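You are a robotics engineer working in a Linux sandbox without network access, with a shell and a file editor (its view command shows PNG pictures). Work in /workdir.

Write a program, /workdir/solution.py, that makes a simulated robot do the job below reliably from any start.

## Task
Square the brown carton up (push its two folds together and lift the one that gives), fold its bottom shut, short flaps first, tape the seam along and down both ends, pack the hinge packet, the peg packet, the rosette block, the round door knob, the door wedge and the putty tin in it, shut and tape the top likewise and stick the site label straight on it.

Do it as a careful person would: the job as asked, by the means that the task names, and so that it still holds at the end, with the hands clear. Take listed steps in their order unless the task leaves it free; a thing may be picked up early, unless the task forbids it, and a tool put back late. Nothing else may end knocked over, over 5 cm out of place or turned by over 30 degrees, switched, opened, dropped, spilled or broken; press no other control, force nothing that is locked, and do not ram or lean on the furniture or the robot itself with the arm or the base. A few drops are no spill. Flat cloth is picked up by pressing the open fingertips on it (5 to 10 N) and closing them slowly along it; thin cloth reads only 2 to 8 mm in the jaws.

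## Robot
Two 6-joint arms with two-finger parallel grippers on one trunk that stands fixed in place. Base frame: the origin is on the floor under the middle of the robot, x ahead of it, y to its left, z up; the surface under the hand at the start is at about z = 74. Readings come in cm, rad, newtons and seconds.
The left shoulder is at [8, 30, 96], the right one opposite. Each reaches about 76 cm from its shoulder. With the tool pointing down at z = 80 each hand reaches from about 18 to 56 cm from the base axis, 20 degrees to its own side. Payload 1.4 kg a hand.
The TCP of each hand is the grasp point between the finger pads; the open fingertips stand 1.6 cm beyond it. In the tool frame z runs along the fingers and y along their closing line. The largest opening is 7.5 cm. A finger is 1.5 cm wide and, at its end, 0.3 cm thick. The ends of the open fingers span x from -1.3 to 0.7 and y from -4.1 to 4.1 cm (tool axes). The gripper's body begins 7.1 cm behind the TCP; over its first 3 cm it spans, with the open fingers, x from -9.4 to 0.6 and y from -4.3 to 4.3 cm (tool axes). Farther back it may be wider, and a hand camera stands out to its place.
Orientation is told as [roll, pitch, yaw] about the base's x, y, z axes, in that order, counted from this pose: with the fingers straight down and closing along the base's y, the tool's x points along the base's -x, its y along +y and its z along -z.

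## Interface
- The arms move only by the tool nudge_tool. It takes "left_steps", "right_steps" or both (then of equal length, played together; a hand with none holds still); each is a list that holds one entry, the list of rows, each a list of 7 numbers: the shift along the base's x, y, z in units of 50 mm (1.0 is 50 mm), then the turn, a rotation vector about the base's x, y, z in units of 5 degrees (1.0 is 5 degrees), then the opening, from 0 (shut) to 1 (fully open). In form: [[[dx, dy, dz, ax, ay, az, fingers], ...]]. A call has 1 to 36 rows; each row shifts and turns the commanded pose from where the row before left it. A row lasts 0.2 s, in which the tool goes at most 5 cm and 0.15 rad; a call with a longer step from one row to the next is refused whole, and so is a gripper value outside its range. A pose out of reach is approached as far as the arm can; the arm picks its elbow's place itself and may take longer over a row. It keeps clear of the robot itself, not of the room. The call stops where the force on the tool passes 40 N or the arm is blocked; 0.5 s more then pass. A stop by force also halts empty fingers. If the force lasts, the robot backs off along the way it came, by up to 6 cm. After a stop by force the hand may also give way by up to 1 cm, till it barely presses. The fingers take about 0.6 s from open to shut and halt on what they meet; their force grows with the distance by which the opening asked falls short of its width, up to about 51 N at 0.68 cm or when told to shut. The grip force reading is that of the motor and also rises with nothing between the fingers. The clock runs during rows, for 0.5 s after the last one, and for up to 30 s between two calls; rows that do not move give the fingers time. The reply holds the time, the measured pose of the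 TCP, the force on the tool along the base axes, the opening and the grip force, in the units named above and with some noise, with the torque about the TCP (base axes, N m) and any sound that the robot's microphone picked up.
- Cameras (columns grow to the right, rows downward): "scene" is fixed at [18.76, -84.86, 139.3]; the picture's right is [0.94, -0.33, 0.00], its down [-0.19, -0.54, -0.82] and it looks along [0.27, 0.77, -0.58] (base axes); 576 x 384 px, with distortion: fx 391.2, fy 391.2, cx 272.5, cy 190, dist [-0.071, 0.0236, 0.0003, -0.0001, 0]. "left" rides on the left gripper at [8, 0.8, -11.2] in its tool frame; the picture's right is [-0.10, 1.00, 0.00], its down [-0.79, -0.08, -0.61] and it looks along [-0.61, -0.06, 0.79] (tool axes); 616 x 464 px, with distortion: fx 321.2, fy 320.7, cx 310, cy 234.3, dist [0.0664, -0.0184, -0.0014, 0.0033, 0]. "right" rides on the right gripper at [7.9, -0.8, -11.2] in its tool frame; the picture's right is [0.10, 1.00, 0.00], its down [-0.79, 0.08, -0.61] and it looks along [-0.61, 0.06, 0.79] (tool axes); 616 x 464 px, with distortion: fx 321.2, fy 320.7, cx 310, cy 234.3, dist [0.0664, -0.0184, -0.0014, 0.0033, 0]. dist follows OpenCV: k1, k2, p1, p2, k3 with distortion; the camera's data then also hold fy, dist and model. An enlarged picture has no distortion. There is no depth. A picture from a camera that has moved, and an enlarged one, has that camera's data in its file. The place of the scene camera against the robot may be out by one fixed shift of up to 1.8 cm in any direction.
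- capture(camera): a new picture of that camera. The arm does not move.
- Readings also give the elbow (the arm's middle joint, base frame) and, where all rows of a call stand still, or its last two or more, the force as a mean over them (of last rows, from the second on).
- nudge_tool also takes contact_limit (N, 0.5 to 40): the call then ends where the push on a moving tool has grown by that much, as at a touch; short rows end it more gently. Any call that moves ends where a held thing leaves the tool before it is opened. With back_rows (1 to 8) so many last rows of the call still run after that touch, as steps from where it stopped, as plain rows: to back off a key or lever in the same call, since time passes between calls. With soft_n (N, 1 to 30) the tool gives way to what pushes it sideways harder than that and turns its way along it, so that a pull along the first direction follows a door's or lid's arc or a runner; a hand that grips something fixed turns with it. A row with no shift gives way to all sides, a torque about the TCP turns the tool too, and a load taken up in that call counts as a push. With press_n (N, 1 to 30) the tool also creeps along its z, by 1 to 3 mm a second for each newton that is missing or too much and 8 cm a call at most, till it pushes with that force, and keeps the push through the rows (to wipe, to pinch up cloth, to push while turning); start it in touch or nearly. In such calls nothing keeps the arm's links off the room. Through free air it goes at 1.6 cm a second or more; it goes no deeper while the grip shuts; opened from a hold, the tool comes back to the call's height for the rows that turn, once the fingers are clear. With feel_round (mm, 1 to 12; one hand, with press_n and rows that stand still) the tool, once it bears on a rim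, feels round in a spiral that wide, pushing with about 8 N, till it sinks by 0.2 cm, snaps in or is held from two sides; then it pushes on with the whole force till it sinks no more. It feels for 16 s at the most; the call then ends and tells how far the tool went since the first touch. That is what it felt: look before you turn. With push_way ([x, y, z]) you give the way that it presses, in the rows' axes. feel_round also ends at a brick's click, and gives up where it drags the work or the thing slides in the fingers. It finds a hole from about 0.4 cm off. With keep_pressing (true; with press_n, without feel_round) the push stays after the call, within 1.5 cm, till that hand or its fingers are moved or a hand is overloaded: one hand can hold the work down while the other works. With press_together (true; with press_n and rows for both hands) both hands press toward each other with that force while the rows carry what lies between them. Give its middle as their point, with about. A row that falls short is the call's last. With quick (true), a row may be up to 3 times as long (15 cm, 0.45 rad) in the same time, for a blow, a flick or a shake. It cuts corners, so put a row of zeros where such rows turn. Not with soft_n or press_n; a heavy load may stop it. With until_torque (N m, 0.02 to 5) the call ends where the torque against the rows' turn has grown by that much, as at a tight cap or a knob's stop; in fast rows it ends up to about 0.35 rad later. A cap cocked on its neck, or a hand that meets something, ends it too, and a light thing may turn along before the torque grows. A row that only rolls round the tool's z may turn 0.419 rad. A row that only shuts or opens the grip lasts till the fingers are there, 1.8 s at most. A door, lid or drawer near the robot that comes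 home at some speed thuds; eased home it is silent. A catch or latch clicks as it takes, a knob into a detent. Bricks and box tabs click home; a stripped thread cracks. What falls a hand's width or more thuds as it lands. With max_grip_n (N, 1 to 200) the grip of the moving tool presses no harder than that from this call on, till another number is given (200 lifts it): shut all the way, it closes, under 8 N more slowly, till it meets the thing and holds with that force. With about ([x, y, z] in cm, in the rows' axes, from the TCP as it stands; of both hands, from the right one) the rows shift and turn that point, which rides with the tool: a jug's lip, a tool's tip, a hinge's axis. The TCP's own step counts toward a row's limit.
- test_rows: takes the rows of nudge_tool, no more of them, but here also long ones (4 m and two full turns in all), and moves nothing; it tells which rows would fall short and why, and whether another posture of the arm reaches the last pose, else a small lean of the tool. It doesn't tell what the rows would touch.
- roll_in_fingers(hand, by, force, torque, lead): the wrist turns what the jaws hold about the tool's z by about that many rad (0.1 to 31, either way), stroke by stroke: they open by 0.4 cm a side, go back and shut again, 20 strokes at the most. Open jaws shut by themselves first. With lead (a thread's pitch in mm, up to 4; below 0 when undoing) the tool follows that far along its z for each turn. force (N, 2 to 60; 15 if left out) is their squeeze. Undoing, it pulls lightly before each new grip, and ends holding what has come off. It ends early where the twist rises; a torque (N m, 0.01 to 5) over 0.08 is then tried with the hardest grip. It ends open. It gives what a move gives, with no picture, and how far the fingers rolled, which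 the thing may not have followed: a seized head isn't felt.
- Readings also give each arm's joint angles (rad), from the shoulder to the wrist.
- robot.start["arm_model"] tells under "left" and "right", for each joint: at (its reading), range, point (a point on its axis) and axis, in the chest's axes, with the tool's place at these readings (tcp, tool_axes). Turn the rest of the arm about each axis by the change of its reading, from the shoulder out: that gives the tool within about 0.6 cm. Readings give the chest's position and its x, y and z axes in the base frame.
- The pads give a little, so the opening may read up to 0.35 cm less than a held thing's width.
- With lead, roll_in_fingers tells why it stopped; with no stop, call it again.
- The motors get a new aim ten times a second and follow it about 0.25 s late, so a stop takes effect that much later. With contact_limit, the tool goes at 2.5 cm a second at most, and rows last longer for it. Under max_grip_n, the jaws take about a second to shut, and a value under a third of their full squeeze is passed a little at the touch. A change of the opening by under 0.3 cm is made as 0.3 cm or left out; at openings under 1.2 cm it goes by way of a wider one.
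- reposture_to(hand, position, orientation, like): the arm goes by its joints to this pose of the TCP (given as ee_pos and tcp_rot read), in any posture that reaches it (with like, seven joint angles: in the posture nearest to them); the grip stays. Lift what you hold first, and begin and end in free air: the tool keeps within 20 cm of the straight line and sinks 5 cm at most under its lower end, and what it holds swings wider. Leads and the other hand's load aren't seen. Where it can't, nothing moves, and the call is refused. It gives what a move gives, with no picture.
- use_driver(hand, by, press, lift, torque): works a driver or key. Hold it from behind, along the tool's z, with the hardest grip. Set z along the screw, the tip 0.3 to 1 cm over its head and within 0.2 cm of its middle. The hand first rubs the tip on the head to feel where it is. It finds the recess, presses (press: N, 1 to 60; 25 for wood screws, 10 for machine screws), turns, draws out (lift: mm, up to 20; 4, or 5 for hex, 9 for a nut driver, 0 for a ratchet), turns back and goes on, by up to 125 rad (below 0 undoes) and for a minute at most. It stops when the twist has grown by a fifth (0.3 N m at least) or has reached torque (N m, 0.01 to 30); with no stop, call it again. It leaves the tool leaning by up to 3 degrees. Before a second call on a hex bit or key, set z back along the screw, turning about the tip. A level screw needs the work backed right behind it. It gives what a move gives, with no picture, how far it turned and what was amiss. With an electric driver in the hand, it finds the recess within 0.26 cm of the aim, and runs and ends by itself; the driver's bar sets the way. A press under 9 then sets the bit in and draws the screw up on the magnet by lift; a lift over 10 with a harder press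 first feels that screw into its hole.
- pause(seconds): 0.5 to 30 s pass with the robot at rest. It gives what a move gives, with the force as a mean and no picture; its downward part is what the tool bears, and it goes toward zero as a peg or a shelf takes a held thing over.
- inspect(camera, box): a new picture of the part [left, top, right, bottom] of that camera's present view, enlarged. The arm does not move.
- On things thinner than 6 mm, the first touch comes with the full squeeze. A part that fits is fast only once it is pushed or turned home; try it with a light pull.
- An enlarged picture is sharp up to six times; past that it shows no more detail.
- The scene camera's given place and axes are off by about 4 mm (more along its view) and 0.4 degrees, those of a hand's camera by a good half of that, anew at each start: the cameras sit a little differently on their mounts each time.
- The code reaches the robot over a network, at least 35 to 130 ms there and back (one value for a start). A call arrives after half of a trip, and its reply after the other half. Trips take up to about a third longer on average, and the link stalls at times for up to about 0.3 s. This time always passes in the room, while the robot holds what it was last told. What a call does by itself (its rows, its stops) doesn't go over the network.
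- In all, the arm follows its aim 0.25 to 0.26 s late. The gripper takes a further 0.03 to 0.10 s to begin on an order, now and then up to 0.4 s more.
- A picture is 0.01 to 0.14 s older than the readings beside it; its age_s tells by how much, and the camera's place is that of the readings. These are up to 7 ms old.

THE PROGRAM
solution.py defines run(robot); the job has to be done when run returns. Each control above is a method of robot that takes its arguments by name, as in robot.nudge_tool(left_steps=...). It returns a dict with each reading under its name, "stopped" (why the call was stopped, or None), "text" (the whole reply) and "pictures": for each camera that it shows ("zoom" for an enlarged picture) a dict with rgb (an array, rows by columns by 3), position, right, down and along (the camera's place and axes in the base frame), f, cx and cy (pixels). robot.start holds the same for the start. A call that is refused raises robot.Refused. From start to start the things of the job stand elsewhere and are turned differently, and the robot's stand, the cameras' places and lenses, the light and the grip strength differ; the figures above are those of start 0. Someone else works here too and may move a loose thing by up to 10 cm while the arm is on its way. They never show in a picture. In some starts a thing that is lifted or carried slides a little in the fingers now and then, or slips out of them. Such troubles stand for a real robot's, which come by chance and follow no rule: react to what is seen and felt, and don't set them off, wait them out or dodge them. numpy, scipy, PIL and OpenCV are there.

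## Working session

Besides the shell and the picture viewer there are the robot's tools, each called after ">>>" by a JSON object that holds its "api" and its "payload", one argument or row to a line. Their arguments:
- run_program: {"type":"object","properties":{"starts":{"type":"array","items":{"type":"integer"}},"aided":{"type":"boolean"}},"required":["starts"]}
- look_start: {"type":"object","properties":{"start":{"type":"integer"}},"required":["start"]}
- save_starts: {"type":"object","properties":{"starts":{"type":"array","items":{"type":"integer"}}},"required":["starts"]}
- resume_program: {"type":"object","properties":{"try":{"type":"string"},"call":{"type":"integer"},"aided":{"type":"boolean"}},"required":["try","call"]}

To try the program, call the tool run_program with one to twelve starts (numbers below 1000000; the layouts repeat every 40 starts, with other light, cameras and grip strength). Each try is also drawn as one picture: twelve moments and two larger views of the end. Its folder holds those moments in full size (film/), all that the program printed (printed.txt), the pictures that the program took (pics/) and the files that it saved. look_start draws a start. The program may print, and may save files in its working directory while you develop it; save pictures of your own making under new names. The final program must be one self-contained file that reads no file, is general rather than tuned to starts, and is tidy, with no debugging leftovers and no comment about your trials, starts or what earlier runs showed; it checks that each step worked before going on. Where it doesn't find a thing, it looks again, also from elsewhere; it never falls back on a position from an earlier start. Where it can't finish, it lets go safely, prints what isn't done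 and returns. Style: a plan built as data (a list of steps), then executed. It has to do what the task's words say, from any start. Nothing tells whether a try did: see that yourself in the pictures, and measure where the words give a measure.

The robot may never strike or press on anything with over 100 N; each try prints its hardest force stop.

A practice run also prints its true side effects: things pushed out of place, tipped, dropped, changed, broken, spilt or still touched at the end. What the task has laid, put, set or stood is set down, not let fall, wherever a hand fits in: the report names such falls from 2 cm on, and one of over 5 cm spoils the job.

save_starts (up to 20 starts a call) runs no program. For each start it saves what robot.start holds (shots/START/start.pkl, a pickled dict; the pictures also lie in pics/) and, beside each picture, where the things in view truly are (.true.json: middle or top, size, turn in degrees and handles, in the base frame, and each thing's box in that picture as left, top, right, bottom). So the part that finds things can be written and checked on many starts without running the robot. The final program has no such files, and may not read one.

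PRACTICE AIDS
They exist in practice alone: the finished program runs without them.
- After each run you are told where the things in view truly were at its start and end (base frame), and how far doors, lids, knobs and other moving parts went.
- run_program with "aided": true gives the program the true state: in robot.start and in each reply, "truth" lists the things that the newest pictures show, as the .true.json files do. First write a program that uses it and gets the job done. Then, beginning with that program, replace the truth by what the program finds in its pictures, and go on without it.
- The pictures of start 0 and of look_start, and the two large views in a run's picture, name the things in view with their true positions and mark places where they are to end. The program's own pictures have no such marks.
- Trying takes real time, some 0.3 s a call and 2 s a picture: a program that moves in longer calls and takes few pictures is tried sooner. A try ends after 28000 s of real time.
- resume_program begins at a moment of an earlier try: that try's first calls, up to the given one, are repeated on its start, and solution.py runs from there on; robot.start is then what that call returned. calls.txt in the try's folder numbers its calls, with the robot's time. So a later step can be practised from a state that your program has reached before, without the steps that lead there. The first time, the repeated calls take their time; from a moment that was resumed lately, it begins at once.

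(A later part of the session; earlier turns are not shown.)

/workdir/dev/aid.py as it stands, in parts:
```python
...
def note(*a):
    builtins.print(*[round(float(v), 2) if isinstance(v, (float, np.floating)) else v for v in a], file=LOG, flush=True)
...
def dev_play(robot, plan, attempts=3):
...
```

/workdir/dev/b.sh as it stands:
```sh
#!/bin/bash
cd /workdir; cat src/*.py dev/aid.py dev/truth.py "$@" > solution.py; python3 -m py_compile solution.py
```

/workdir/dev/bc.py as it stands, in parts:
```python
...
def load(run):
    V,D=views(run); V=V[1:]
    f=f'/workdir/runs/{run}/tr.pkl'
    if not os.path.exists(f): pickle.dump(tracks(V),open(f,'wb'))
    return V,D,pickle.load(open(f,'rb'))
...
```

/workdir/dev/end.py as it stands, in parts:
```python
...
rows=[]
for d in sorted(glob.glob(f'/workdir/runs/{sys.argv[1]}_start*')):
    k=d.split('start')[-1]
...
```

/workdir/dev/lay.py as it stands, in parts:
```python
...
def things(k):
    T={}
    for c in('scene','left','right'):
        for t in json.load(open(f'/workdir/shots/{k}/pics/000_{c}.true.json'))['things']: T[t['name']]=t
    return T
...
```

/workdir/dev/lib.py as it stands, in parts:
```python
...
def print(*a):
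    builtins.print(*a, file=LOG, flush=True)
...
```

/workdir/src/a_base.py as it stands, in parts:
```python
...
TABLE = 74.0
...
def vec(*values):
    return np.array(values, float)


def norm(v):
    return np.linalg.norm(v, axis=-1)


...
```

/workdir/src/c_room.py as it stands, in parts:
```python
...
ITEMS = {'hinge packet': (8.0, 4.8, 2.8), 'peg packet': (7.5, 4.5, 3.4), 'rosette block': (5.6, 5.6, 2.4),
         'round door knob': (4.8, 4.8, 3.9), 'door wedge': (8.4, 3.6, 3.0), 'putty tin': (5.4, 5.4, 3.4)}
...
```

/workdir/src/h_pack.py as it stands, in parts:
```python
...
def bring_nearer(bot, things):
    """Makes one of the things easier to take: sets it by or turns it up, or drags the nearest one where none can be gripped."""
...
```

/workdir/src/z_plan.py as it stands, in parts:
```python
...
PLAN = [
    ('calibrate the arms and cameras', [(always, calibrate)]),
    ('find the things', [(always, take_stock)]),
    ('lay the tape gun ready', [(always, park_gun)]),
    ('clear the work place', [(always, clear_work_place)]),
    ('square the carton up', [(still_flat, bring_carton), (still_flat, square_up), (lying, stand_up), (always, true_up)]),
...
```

View /workdir/tmp/m.png

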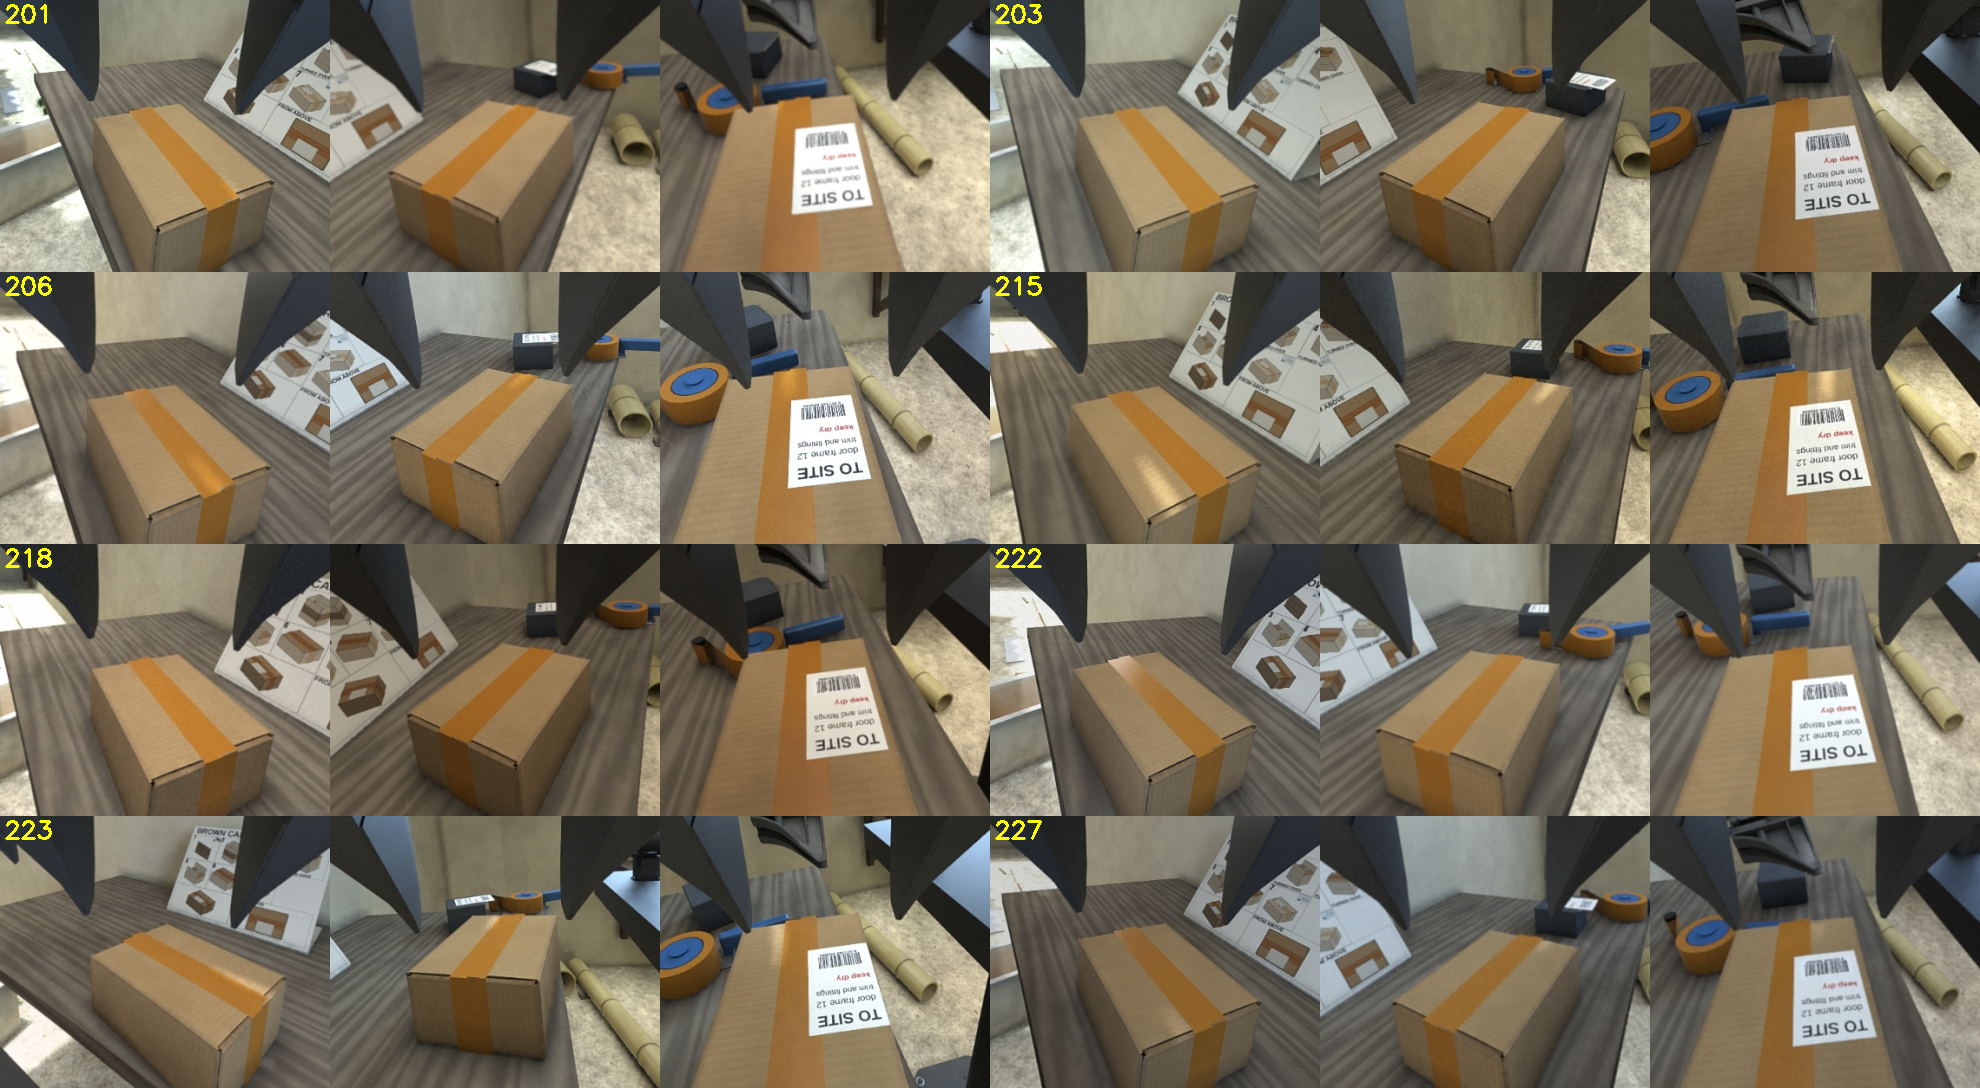

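```bash
cd /workdir && cat > dev/inside.py <<'E'
"""python3 dev/inside.py RUN: the last looks into the open carton"""
import sys,glob,json,cv2,numpy as np
rows=[]
for d in sorted(glob.glob(f'/workdir/runs/{sys.argv[1]}_start*')):
    k=d.split('start')[-1]
    C=[l.split() for l in open(d+'/calls.txt')]; T={int(c[0]):float(c[1]) for c in C}
    long=[int(c[0]) for a,c in zip(C,C[1:]) if c[3]=='pause' and float(c[1])-float(a[1])>20]
    P=sorted((int(f.split('/')[-1].split('_')[0]),f) for f in glob.glob(d+'/pics/*_left.png')+glob.glob(d+'/pics/*_right.png'))
    fs=[f for n,f in P if n<long[0]][-3:]
    ims=[cv2.resize(cv2.imread(f)[::-1,::-1][120:,118:498],(330,299),interpolation=cv2.INTER_AREA) for f in fs]
    row=np.hstack(ims).copy(); cv2.putText(row,k,(4,22),0,.8,(0,255,255),2); rows.append(row)
rows+=[rows[0]*0]*(len(rows)%2)
cv2.imwrite('/workdir/tmp/m.png',np.vstack([np.hstack(rows[i:i+2]) for i in range(0,len(rows),2)]))
E
python3 dev/inside.py 124; cat src/e_carton.py
```

```text
# ---------------------------------------------------------------- making up the carton

def reach(hand, poses):
    return min(joints(hand, *pose[:2])[1] for pose in poses)


def first_in_reach(hand, options, poses_of):
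    """The first option whose poses are well within reach, or else the best one."""
    return max(options, key=lambda option: min(0.15, reach(hand, poses_of(option))))


def squaring_place(bot):
    """Where the flat carton leaves the right hand room beside the feeder and the left one room before the robot."""
    least = bot.things['feeder'].centre[1] + 39
    y = np.clip(bot.things['carton'].place[1] - 4, max(-7, least), max(1, least))
    return vec(max(45.5, bot.known['edges'][0] + 17), y, TABLE)


def track_of(bot):
    """The flat carton on its way to lying straight at the squaring place."""
    flat = bot.things['carton']
    shift = bot.known['squaring place'] - flat.place
    return [flat.but(place=flat.place + shift * share, yaw=flat.yaw * (1 - share)) for share in line(0, 1, 7)]


def at_fold(hand, flat, touch, away=0.0, up=0.0):
    """The pose of shut fingertips at a fold of the flat carton, for a touch (how far along the fold, lean, roll)."""
    along, lean, roll = touch
    R = rpy(SIDE[hand] * roll, -lean, flat.yaw)
    return tip(flat.place + flat.axes @ vec(up, SIDE[hand] * (LONG + SHORT + 0.5 + away), along), R), R


def slide_flat(bot):
    """Nips the flat carton lightly by its two folds and slides it to the squaring place."""
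    def plan():
        track, blocks = track_of(bot), blocks_of(bot, 'carton')

        @cache
        def merit(hand, touch):
            poses = [at_fold(hand, track[0], touch, 1, up) for up in (0.7, 3, 6)] + [at_fold(hand, flat, touch, 0, 0.7) for flat in track[3::3]]
            free = min(clearance(bot, hand, pose, 0, blocks, -1) for pose in poses)
            on_table = min(p[0] for p, _ in poses) - bot.known['edges'][0] - 2
            return min(free, on_table, 1.0) + 10 * min(0.15, reach(hand, poses)) - abs(touch[0]) / 50 - touch[1] / 200 - abs(touch[2]) / 200

        choices = [{h: max(((along, lean, roll) for lean in (15, 25, 35, 45) for roll in (0, 12, -12)), key=lambda t: merit(h, t))
                    for h in HANDS} for along in range(-9, 10, 3)]
        touch = max(choices, key=lambda choice: sum(merit(*pair) for pair in choice.items()))
        note('touch', touch, [merit(*pair) for pair in touch.items()])
        return {h: (*at_fold(h, track[0], touch[h], 1, 6), 1) for h in HANDS}, track, touch

    _, track, touch = approach(bot, 'carton', plan)
    bot.both(lambda h: [(None, None, 0), at_fold(h, track[0], touch[h], 1, 1.7)], step=1.2, settle=2)
    bot.both(lambda h: [at_fold(h, track[0], touch[h], 1, 0.3)], step=0.4)
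    bot.feel_down(*HANDS)
    low = {h: np.clip(bot.arm[h].pose()[0][2] - at_fold(h, track[0], touch[h])[0][2], -1.3, 0.8) + 0.25 for h in HANDS}
    note('low', low); show(bot, 'low')

    def stage(hand, flat, push=0.0, away=0.0, up=0.0):
        return *at_fold(hand, flat, touch[hand], away, low[hand] + up), 0, -push * SIDE[hand] * flat.axes[:, 1]

    bot.both(lambda h: [stage(h, track[0], away=1), stage(h, track[0]), stage(h, track[0], 3)], step=0.5)
    spy(bot, 'nip', HANDS)
    bot.both(lambda h: [stage(h, flat, 3) for flat in track[1:]], step=0.8, rest=1)
    spy(bot, 'slid', HANDS)
    bot.both(lambda h: [stage(h, track[-1]), stage(h, track[-1], away=0.6, up=1), stage(h, track[-1], away=0.6, up=5)], step=1.5)
    bot.things['carton'] = track[-1]
    find(bot, 'carton')


def bring_carton(bot):
    """Brings the flat carton to lie straight where both hands have room to work on it."""
    for _ in range(5):
        flat = bot.things['carton']
        if abs(flat.yaw) < 7 and norm(flat.place - bot.known['squaring place']) < 2:
            return
        slide_flat(bot)
    raise Trouble('the flat carton is out of the way of the hands')


def prong(flat, angle, R, depth, push=0.0, down=0.0):
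    """The pose at which the lower of the open right fingers bears the right fold, raised by an angle."""
    right = -flat.axes[:, 1]
    up, out = right * cos(angle) + Z * sin(angle), right * sin(angle) - Z * cos(angle)
    hinge = flat.place + (LONG + SHORT * sin(flat.skew)) * right + CARD * Z
    corner = hinge + CARD * out + 2 * SHORT * up + 2 * flat.axes[:, 2]
    slope = max(angle, 60)
    return tip(corner - depth * (right * cos(slope) + Z * sin(slope)) + 2.5 * R[:, 1], R), R, 5 / 7.5, -push * right - down * Z


def on_ledge(flat, lean, out, z):
    """The pose of the shut left fingers at the ledge where the lower long flap of the flat carton stands out."""
    R = turn(Z, flat.yaw) @ turn(Y, -lean) @ rpy(0, 0, -90)
    p = flat.place - (1.5 + SHORT * sin(flat.skew)) * flat.axes[:, 1] + (WALL + FLAP + 0.15 + out) * flat.axes[:, 2]
    return tip(level(p, z), R), R


def press_ledge(bot, flat):
    """From a touch of the table: goes in just over the lower flap till it meets the upper one, presses down and leans back."""
    def stage(lean, out, z, push=NONE):
        return *on_ledge(flat, lean, out, table + z), 0, push

    table, height = bot.left.tips()[2], 0.68
    for _ in range(4):
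        bot.go('left', stage(18, 1.3, 0.8), stage(18, 0.9, height), step=0.5, settle=2)
        bot.go('left', stage(18, -0.7, height), step=0.5)
        note('ledge', table - TABLE, bot.left.tips()[2] - table)
        bot.go('left', stage(18, -0.7, 0.35, -5 * Z), step=0.3)
        sunk = bot.left.tips()[2] - table
        note('pressed', sunk)
        if 0.08 < sunk < 0.55:
            return bot.go('left', stage(33, -0.8, 0.4, -10 * Z - 2 * flat.axes[:, 2]), turn_step=0.07)
        height -= np.sign(sunk - 0.3) * 0.17
        bot.go('left', stage(18, -0.3, 1.6), stage(18, 1.3, 1.6), step=0.8)
    raise Trouble('the fingertip does not find the edge of the lower flap')


def square_up(bot):
    """Pushes the right fold of the flat carton toward the left one, lifts it and bends the walls past square.

    A left fingertip holds the other side down, by the ledge where the lower long flap stands out.
    """
    def plan():
        flat = bot.things['carton']
        right, start = -flat.axes[:, 1], 90 + flat.skew
        forks = [turn(Z, flat.yaw) @ turn(X, 30) @ rpy(0, pitch) for pitch in range(-12, -56, -6)]
        RR = first_in_reach('right', forks, lambda R: [prong(flat, angle, R, 2.2) for angle in (40, 90, 139)])
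        fold = prong(flat, start, RR, 0.2 + start / 20)[0]
        return dict(left=(*on_ledge(flat, 18, 1.3, TABLE + 6), 1), right=(fold + 1.5 * right + 6 * Z, RR, 1)), flat, fold

    hover, flat, fold = approach(bot, 'carton', plan)
    right, start, R = -flat.axes[:, 1], 90 + flat.skew, hover['right'][1]
    beside = fold + 1.5 * right
    bot.move([(*hover['left'][:2], 0), on_ledge(flat, 18, 1.3, TABLE + 1)], [(*hover['right'][:2], 5 / 7.5), (beside + Z,)], step=1.2, settle=1)
    bot.move([on_ledge(flat, 18, 1.3, TABLE)], [(beside - 0.3 * Z,)], step=0.4)
    bot.feel_down(*HANDS)
    low = (bot.right.pose()[0][2] - fold[2] + 0.15) * Z
    note('low', low[2], np.degrees(np.arcsin(R[0, 2])))
    press_ledge(bot, flat)
    bot.go('right', (beside + low, None, None, NONE), (fold + low,), (None, None, None, -4 * right), step=0.6)
    note('at fold', bot.right.pose()[0] - fold - low)
    rising = [prong(flat, angle, R, 0.2 + angle / 20, 4.5 - angle / 25) for angle in line(start, 40, 5)]
    bot.go('right', *[(p + low, *rest) for p, *rest in rising], step=0.8)
    spy(bot, '40')
    bot.go('right', *[prong(flat, angle, R, 2.2, 2.5) for angle in (55, 72, 90)], step=1.5)
    spy(bot, '90')
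    bot.go('right', *[prong(flat, angle, R, 2.2, 2, down) for angle, down in ((105, 1), (120, 2), (132, 4), (139, 5))], step=1.5, rest=2)
    spy(bot, '139')
    bot.go('right', *[prong(flat, angle, R, 2.2) for angle in (125, 110, 95, 80)], step=1)
    p = prong(flat, 72, R, 1.2)[0]
    bot.move([(None, None, None, NONE), on_ledge(flat, 33, 1.5, TABLE + 3.5), on_ledge(flat, 33, 2, TABLE + 12)],
             [(p,), (p + 3 * right + 5 * Z,)], step=2)
    bot.things['carton'] = flat.but(place=flat.place + (SHORT * sin(flat.skew) + 1.5) * right, skew=-10.0)
    require(find(bot, 'carton', 'skew').skew > -30, 'the carton has not stayed open')


def pinch(bot, *hands):
    """Shuts the fingers on a flap; where they halt early, they get a second and a third go."""
    for h in hands:
        bot.limit_grip(h, FULL_GRIP)
    for _ in range(3):
        bot.move(**{h: [(None, None, 0)] for h in hands}, rest=2)
        loose = [h for h in hands if bot.arm[h].opening > 0.6]
        if not loose:
            break
        note('loose', bot.left.opening, bot.right.opening)
        bot.move(**{h: [(None, None, min(1, bot.arm[h].opening / 7.5 + 0.15))] for h in loose}, rest=1)
    require(all(0.1 < bot.arm[h].opening < 1.2 for h in hands), 'a flap is not in the fingers')


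def stand_up(bot):
    """Takes the lying carton by the flap of its roof, swings it upright clear of the table and stands it at the work place."""
    box, place = bot.things['carton'], bot.known['work place']
    up, along, toward = box.axes.T
    depth = WALL + 0.35 if box.lower[0] > 45 else WALL + FLAP + 0.15
    start = box.centre + (SHORT + 0.1) * (up * cos(box.skew) + along * sin(box.skew)) + 10.9 * toward
    end = place + (SHORT + 0.1) * turn(Z, box.skew) @ X

    def poses(hand, bearing):
        def stage(angle, lift):
            share = max(0, angle - 20) / 70
            F = turn(Z, box.yaw * (1 - share)) @ turn(Y, max(angle, 20))
            height = TABLE + (10.9 + depth) * sin(angle) + (start[2] - TABLE) * cos(angle) + lift
            p = level((start - 1.5 * toward) * (1 - share) + end * share, height)
            return p + 4 * side * F @ Y, frame(F @ vec(cos(bearing), -side * sin(bearing), 0), side * F @ Z)

        side = SIDE[hand]
        at, (p, R) = (start + 4 * side * along, stage(0, 0)[1]), stage(90, -0.3)
        return dict(hover=[(at[0] + 4.8 * toward, at[1])], at=[at, (at[0] + 2 * Z, at[1]), stage(16, 1.2)],
                    swing=[stage(angle, 2.5) for angle in (26, 45, 60, 75, 90)], down=[(p, R)],
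                    away=[(p + vec(-0.7, 2 * side, 5), turn(Y, -20) @ R), (p + vec(-10, 16 * side, 7), turn(Y, -25) @ R)])

    def merit(option):
        hand, way = option[0], poses(*option)
        free = min(clearance(bot, hand, pose, 5, blocks_of(bot, 'carton'), -1) for pose in way['hover'] + way['at'])
        return min(0.12, reach(hand, sum(way.values(), []))) + 0.1 * min(0.8, free) - abs(option[1] - 50) / 5000

    hand, bearing = max(((h, bearing) for h in HANDS for bearing in (40, 50, 60)), key=merit)
    way = poses(hand, bearing)
    note('grip', hand, bearing, merit((hand, bearing)))
    travel(bot, **{hand: (*way['hover'][0], 0.7)})
    bot.go(hand, way['at'][0], step=2)
    spy(bot, 'at')
    bot.go(hand, (*way['at'][1], 0.45), way['at'][2], step=1, rest=1)
    pinch(bot, hand)
    spy(bot, 'pinch')
    bot.arm[hand].hold('carton')
    bot.go(hand, *way['swing'], step=2, rest=2)
    spy(bot, 'hang')
    bot.go(hand, *way['down'], step=0.8, settle=1)
    spy(bot, 'down')
    bot.arm[hand].hold(None)
    bot.go(hand, (None, None, 0.8), rest=3)
    bot.go(hand, *way['away'], step=1.5)
    bot.things['carton'] = box.but(place=place, yaw=0.0, pitch=0.0)
    find(bot, 'carton', 'skew')


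def true_up(bot):
    """Pinches both short flaps, racks the walls past square and back, and breaks the creases of these flaps."""
    box, place = bot.things['carton'], bot.known['work place']
    height = box.centre[2] + 10.6

    def grip(hand, place, yaw, skew, up=0.0):
        return level(place + turn(Z, yaw) @ Y * LONG * SIDE[hand], height + up), rpy(0, -33, yaw + skew)

    def bent(hand, roll):
        (p, R), F = grip(hand, place, 0, 0), turn(X, roll)
        crease = level(p, box.centre[2] + WALL - 0.2)
        return crease + F @ (p - crease), F @ R

    travel(bot, **{h: (*grip(h, box.place, box.yaw, box.skew, 6), 1) for h in HANDS})
    bot.both(lambda h: [grip(h, box.place, box.yaw, box.skew)], step=2.5)
    pinch(bot, *HANDS)
    bot.both(lambda h: [grip(h, place, -15, 45)])
    spy(bot, 'racked')
    bot.both(lambda h: [(*grip(h, place, 0, 0), 0, -2.5 * Z)], settle=0)
    for side in (1, -1):
        bot.both(lambda h: [bent(h, side * angle * (1 if SIDE[h] == side else 0.7)) for angle in (14, 28, 40, 20, 0)], step=1.5)
        spy(bot, 'creased')
    bot.both(lambda h: [(None, None, 0.6, NONE)], rest=2)
    bot.both(lambda h: [grip(h, place, 0, 0, 6)])
    bot.things['carton'] = box.but(place=place, yaw=0.0, skew=0.0, upper=(15, 15, 0, 0))
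    require(abs(find(bot, 'carton', 'skew').skew) < 9, 'the carton is not square')


def fold_short_flaps(bot, depth, hold):
    """Folds both short flaps at once, far enough past shut that they spring back to lie level."""
    box = bot.things['carton']

    def stage(hand, angle, push=0.0, away=0.0):
        out = box.axes[:, 1] * SIDE[hand]
        R = end_on(out, np.interp(angle, [0, 90, 130, 160], [50, 45, 35, 12]))
        face = out * cos(angle) + Z * sin(angle)
        p = box.centre + out * (LONG + 0.15 + away) + Z * (WALL - 0.2) + 6.2 * (Z * cos(angle) - out * sin(angle))
        return tip(p, R), R, 1, -push * face

    travel(bot, **{h: stage(h, 0, away=3)[:3] for h in HANDS})
    bot.both(lambda h: [stage(h, angle, 5.5 * min(1, angle / 45)) for angle in np.linspace(10, depth, 10)], step=1.5)
    bot.wait(hold)
    spy(bot, 'over')
    bot.both(lambda h: [stage(h, angle) for angle in (130, 110, 90, 70, 45)], step=1.5)
    leaning = box.upper[2:] * bot.known.pop('jammed', False)
    bot.things['carton'] = box.but(upper=(88, 88, *leaning))
    require(min(find(bot, 'carton', 'skew', 'short flaps').upper[:2]) > 60, 'the short flaps have sprung back')
    bot.things['carton'], bot.known['taped'] = bot.things['carton'].but(upper=(90, 90, *leaning)), False


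def fold_long_flaps(bot):
    """Bends both long flaps by their ends. The right fingers come to lie on the near flap, which frees the left hand
    to straddle the seam and hold both flaps shut."""
    box = bot.things['carton']
    goal = box.but(place=taping_place(bot), yaw=0.0, skew=0.0, upper=[90] * 4)
    shift = goal.place + 1.2 * X - box.place

    def stage(hand, angle, opening, push=0.0, share=1.0, back=0.0, up=0.0, roll=None, tilt=0.0):
        F = turn(Z, box.yaw + (goal.yaw - box.yaw) * share)
        out, side = F @ Y * SIDE[hand], -F @ X * SIDE[hand]
        lean, end, radius = {'left': (72, 9.8, 5.6), 'right': (60, 8.5, 6.0)}[hand]
        face = side * cos(angle) + Z * sin(angle)
        R = turn(np.cross(side, Z), angle if roll is None else roll) @ end_on(out, lean + tilt)
        R = turn(Z, SIDE[hand] * max(0, -SIDE[hand] * heading(F @ X) - 3)) @ R
        p = box.centre + shift * share + Z * (WALL + 0.15) + side * SHORT + out * (end + back)
        p = p + (radius + up) * (Z * cos(angle) - side * sin(angle)) + CARD / 2 * face
        return tip(p, R), R, opening / 7.5, -push * face

    def straddle(angle, push=0.0, up=0.0):
        half, R = np.interp(angle, [66, 90], [3.75, 2.7]), turn(Y, np.interp(angle, [62, 80], [-7, 0])) @ end_on(Y, 40)
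        p = goal.centre + vec(0, 6, WALL + CARD + (SHORT + 0.1 - half) * cos(angle) / sin(angle) + up)
        return tip(p, R), R, half / 3.75, -push * Z

    start = dict(zip(HANDS, np.clip(box.upper[2:], 0, 38)))
    travel(bot, **{h: stage(h, angle, 6, share=0, back=4, up=2 - angle / 19, roll=max(angle, 15 * (h == 'right')))[:3]
                   for h, angle in start.items()})
    bot.both(lambda h: [stage(h, start[h], 6, share=0)], settle=1)
    pinch(bot, *HANDS)
    bot.things['carton'] = goal.but(upper=(90, 90, 45, 45))
    spy(bot, 'pinch')
    bot.both(lambda h: [stage(h, max(angle, start[h]), 0, push, share) for angle, push, share in
                        ((0, 0, 0.4), (12, 4, 0.5), (24, 6, 0.6), (36, 6, 0.8), (48, 5, 1))], step=1.5)
    spy(bot, '48')
    if max(bot.left.opening, bot.right.opening) > 0.75:
        bot.things['carton'], bot.known['jammed'] = goal.but(upper=(82, 82, 12, 12)), True
        raise Trouble('a short flap stands in the way of the long ones')
    bot.go('left', stage('left', 58, 0, 7, roll=56), stage('left', 68, 0, 8, roll=58), step=1.5)
    spy(bot, 'near')
    bot.go('right', stage('right', 56, 0, 7), stage('right', 63, 0, 10), step=1.5)
    spy(bot, 'trap')
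    bot.move([stage('left', 63, 1.0, roll=56), stage('left', 63, 1.0, back=3, roll=50, tilt=2)], [stage('right', 63, 0, 13)], step=1.2)
    spy(bot, 'out')
    bot.go('left', stage('left', 35, 3, back=3, up=4, roll=15, tilt=-15), straddle(60, up=4.8), step=3)
    bot.go('left', straddle(60, up=1.2), straddle(62, 6), straddle(66, 15), step=1)
    spy(bot, 'straddle'); note('   height', bot.left.tips() - goal.centre - (WALL + CARD) * Z, bot.right.opening)
    require(bot.left.tips()[2] > goal.centre[2] + WALL + CARD + 0.2, 'the fingers have missed a long flap')
    bot.go('right', stage('right', 63, 0.9, 2), stage('right', 63, 0.9, back=4.5), stage('right', 50, 0.9, back=6, up=3, tilt=-8), step=1.5)
    spy(bot, 'right out')
    bot.go('left', straddle(73, 15), straddle(81, 16), straddle(90, 19), step=1)
    bot.things['carton'] = goal
    looks = (watch(bot, 'carton', ['right'], aside) for aside in (0, 25, -25))
    require(any(refit(bot, 'carton', views, ['skew'], least=0.05) for views in looks), 'the long flaps are not shut')
```

View /workdir/tmp/m.png

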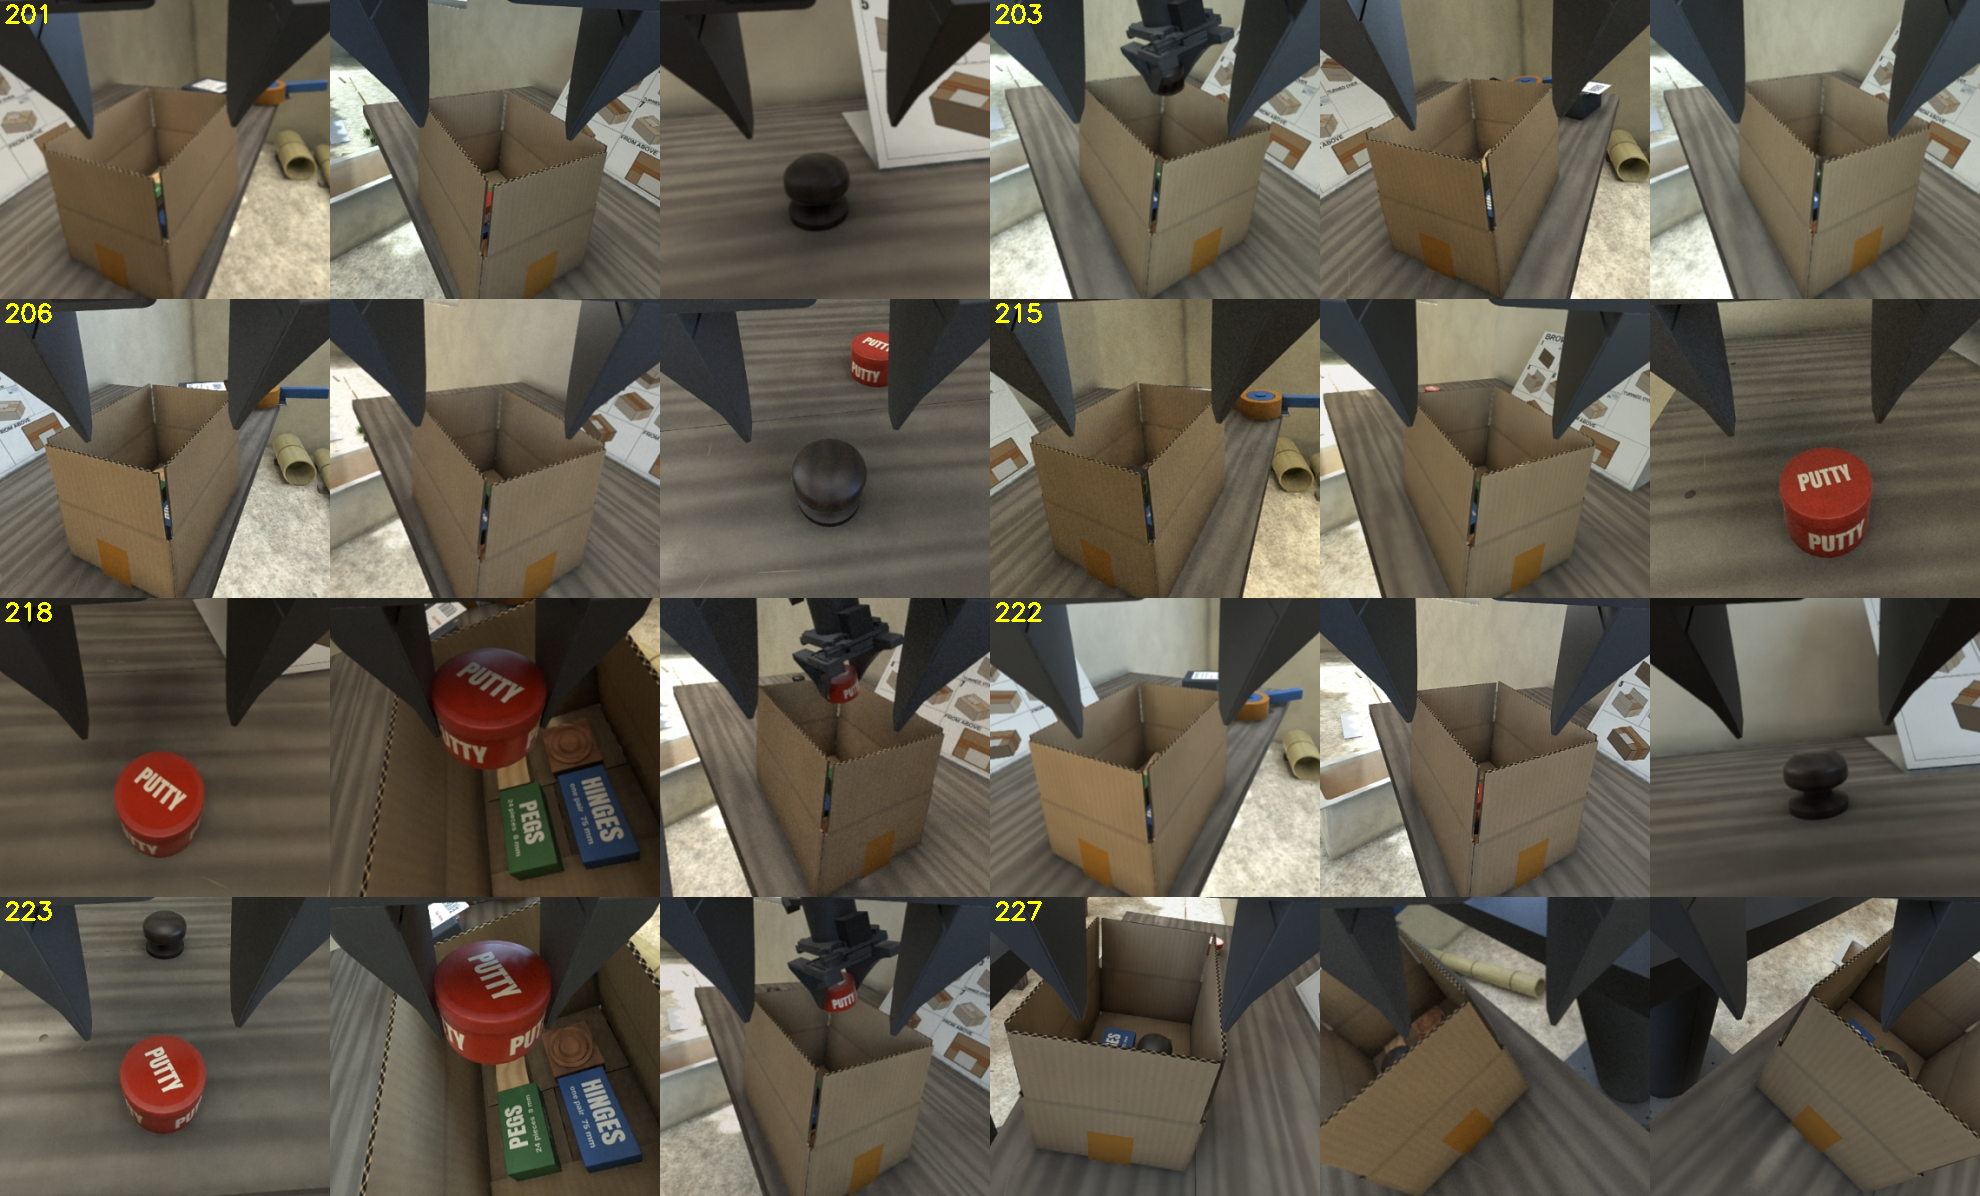

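```bash
cd /workdir && python3 - <<'E'
import glob,json,cv2,numpy as np
d='runs/124_start222'
P=sorted((int(f.split('/')[-1].split('_')[0]),f,json.load(open(f[:-3]+'json'))) for f in glob.glob(d+'/pics/*_left.png'))
sel=[(n,f,j) for n,f,j in P if 440<n<560]
print([(n,[round(x) for x in j['position']]) for n,f,j in sel])
ims=[]
for n,f,j in sel[:24]:
    i=cv2.resize(cv2.imread(f)[::-1,::-1],(320,241),interpolation=cv2.INTER_AREA); cv2.putText(i,str(n),(4,22),0,.8,(0,255,255),2); ims.append(i)
ims+=[ims[0]*0]*(-len(ims)%6)
cv2.imwrite('tmp/m.png',np.vstack([np.hstack(ims[i:i+6]) for i in range(0,len(ims),6)]))
E
grep -v "nudge_tool$\|capture$" runs/124_start222/calls.txt | head -30
```

```text
[(461, [43, 39, 95]), (474, [40, 10, 107]), (486, [20, 31, 109]), (489, [52, 23, 82]), (503, [19, 31, 109]), (506, [19, 31, 109]), (509, [52, 24, 82]), (524, [19, 31, 109]), (527, [19, 31, 109]), (531, [53, 24, 82]), (552, [44, 32, 93])]
118 242.4 s pause
450 842.0 s pause
471 875.1 s pause
533 1008.4 s pause
705 1378.8 s pause
```

View /workdir/tmp/m.png

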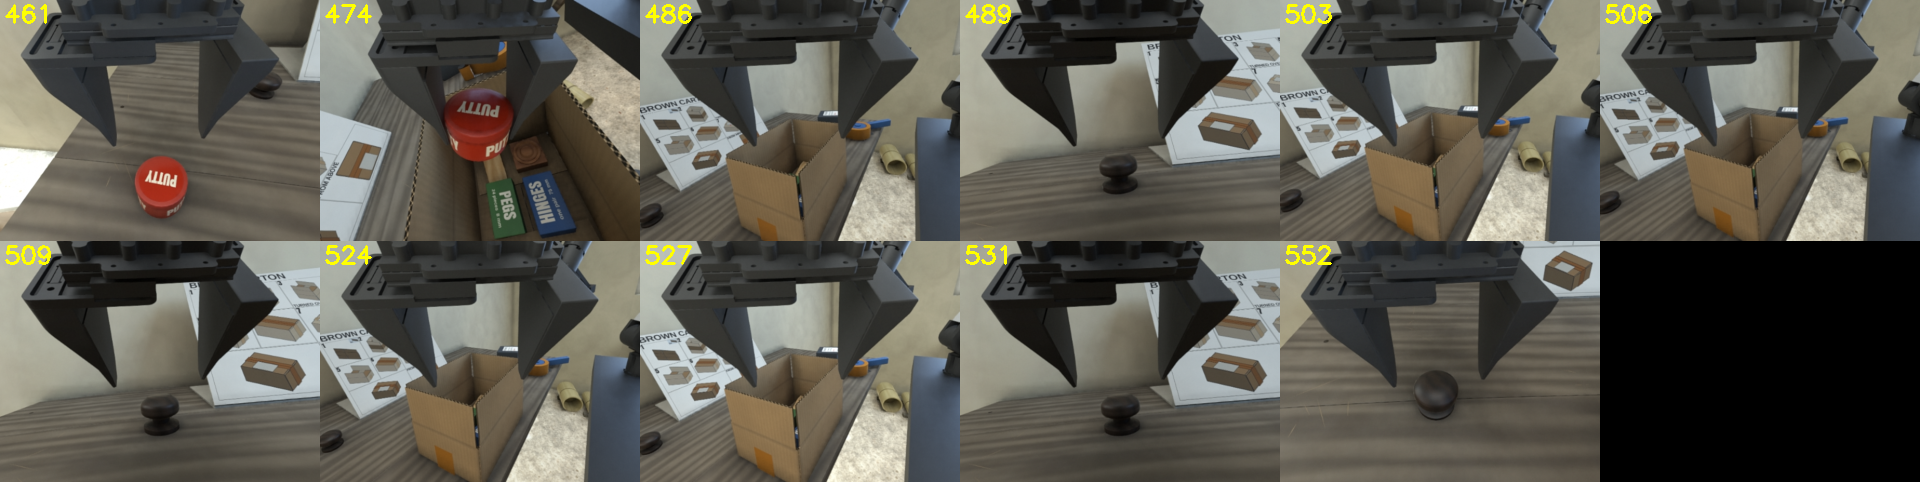

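```bash
cd /workdir && sed -n 1,68p dev/aid.py; cat > dev/x13.py <<'E'
def far(bot):
    for name in sorted(ITEMS, key=lambda n: -norm(bot.things[n].centre - vec(6, 30, TABLE)))[:2]:
        if name in bot.known.setdefault('farred', []): continue
        for _ in range(2):
            note('FAR', name, bot.things[name].centre, norm(bot.things[name].centre - vec(6, 30, TABLE)))
            if norm(bot.things[name].centre - vec(6, 30, TABLE)) < 55: break
            with suppress(Shifted): bring_nearer(bot, [bot.things[name]])
        bot.known['farred'].append(name)
def run(robot): dev_play(robot, PLAN[:2] + [('far', [(always, far)])], 4)
E
dev/b.sh dev/x13.py
```

```text
# ================================================================ DEV ONLY
import builtins, resource, copy, glob, pickle, time, traceback
np.set_printoptions(precision=2, suppress=True, linewidth=170, legacy='1.25')
DRY = globals().get('DRY', False)
LOG = open('log.txt', 'w'); LAG = open('lag.txt', 'w')
import sys, types
SOL = sys.modules['sol'] = types.ModuleType('sol')
Thing.tilt = np.zeros(2)
for _c in (Thing, Carton, Label): _c.__module__ = 'sol'; setattr(SOL, _c.__name__, _c)
def note(*a):
    builtins.print(*[round(float(v), 2) if isinstance(v, (float, np.floating)) else v for v in a], file=LOG, flush=True)
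class Proxy:
    def __init__(s, robot):
        s.robot, s.start, s.Refused = robot, robot.start, robot.Refused
        s.truth, s.fresh, s.calls, s.last, s.t, s.reply = {}, {}, 0, 0, robot.start['t'], robot.start
        s.take(robot.start)
    def take(s, r):
        if r.get('truth'):
            s.fresh = {t['name']: t for t in r['truth']}; s.truth.update(s.fresh)
        if 'left_ee_pos' in r:
            s.t, s.last, s.reply = r['t'], s.calls, r
            odd = [l for l in r['text'].split('\n') if l and not l.startswith(('t:', 'left_', 'right_', 'chest', 'stops so far', 'left joints allow', 'right joints allow'))]
            if odd: note('   !! t=%.0f' % s.t, ' | '.join(odd)[:240], '||', r['stopped'] or '')
        return r
    def __getattr__(s, name):
        def call(**k):
            try: r = getattr(s.robot, name)(**k)
            except s.Refused as e: note('   !! REFUSED', name, str(e)[:200]); raise
            s.calls += 1
            return s.take(r)
        return call
VIEWS = []
class DevBot(Bot):
    def look(b, camera):
        v = Bot.look(b, camera)
        v.truth, v.t, v.tag, v.sum = b.robot.fresh, b.robot.t, b.known.get('tag'), int(v.rgb.sum())
        VIEWS.append(v)
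        if 'survey' not in b.known and len(VIEWS) > 22: VIEWS[:-30] = [o if isinstance(o, dict) else light(o) for o in VIEWS[:-30]]
        for old in VIEWS[22:-8]: getattr(old, 'maps', {}).clear()
        return v
    def send(b, goals):
        b.goal = {h: g[-1] for h, g in goals.items()}
        return Bot.send(b, goals)
    def take(b, reply):
        Bot.take(b, reply)
        for h, (p, R, _) in getattr(b, 'goal', {}).items() if not DRY else ():
            a = b.arm[h]; d, r = norm(p - a.read_at[0]), np.degrees(norm(rotvec(R @ a.read_at[1].T)))
            if d > 2.5 or r > 6 or reply['stopped']: builtins.print(b.robot.calls, f"t={reply['t']:.1f}", b.known.get('tag'), h, f'dp={d:.1f} dR={r:.1f}', np.degrees(joints(h, p, R)[0] - joints(h, *a.read_at)[0]).round(1), np.degrees(joints(h, p, R)[0]).round(), reply[h + '_contact_force'], (reply['stopped'] or '')[:60], file=LAG, flush=True)
        return reply
    def solve(b, hand, p, R, opening):
        if DRY: DRY(b, hand, p, R, opening)
        return Bot.solve(b, hand, p, R, opening) if not DRY else joints(hand, p, R)[0]
def show(b, tag='', hands=HANDS):
    if DRY: return
    for h in hands:
        a = b.arm[h]; p, R = a.pose(); r = b.robot.reply
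        note(f"[{tag}] t={b.robot.t:.0f} {h[0]} p={p.round(1)} dp={(p - a.aim[0]).round(1)} dR={np.degrees(rotvec(R @ a.aim[1].T)).round(0)} P={a.felt().round(1)} op={a.opening} q={np.degrees(a.angles()).round().astype(int)} lag={np.degrees(joints(h, *a.sent)[0] + a.offset - a.angles()).round().astype(int)}")
def light(v):
    if isinstance(v, dict): return v
    w = copy.copy(v); w.rgb = w.free = w.maps = None; w.shape = v.rgb.shape if v.rgb is not None else v.shape
    return w.__dict__
class Stop(BaseException): pass
class Merit(float): pass
_merit_of = merit_of
def merit_of(*a):
    m = Merit(_merit_of(*a)); m.parts = np.round(a[:3], 2); return m
```

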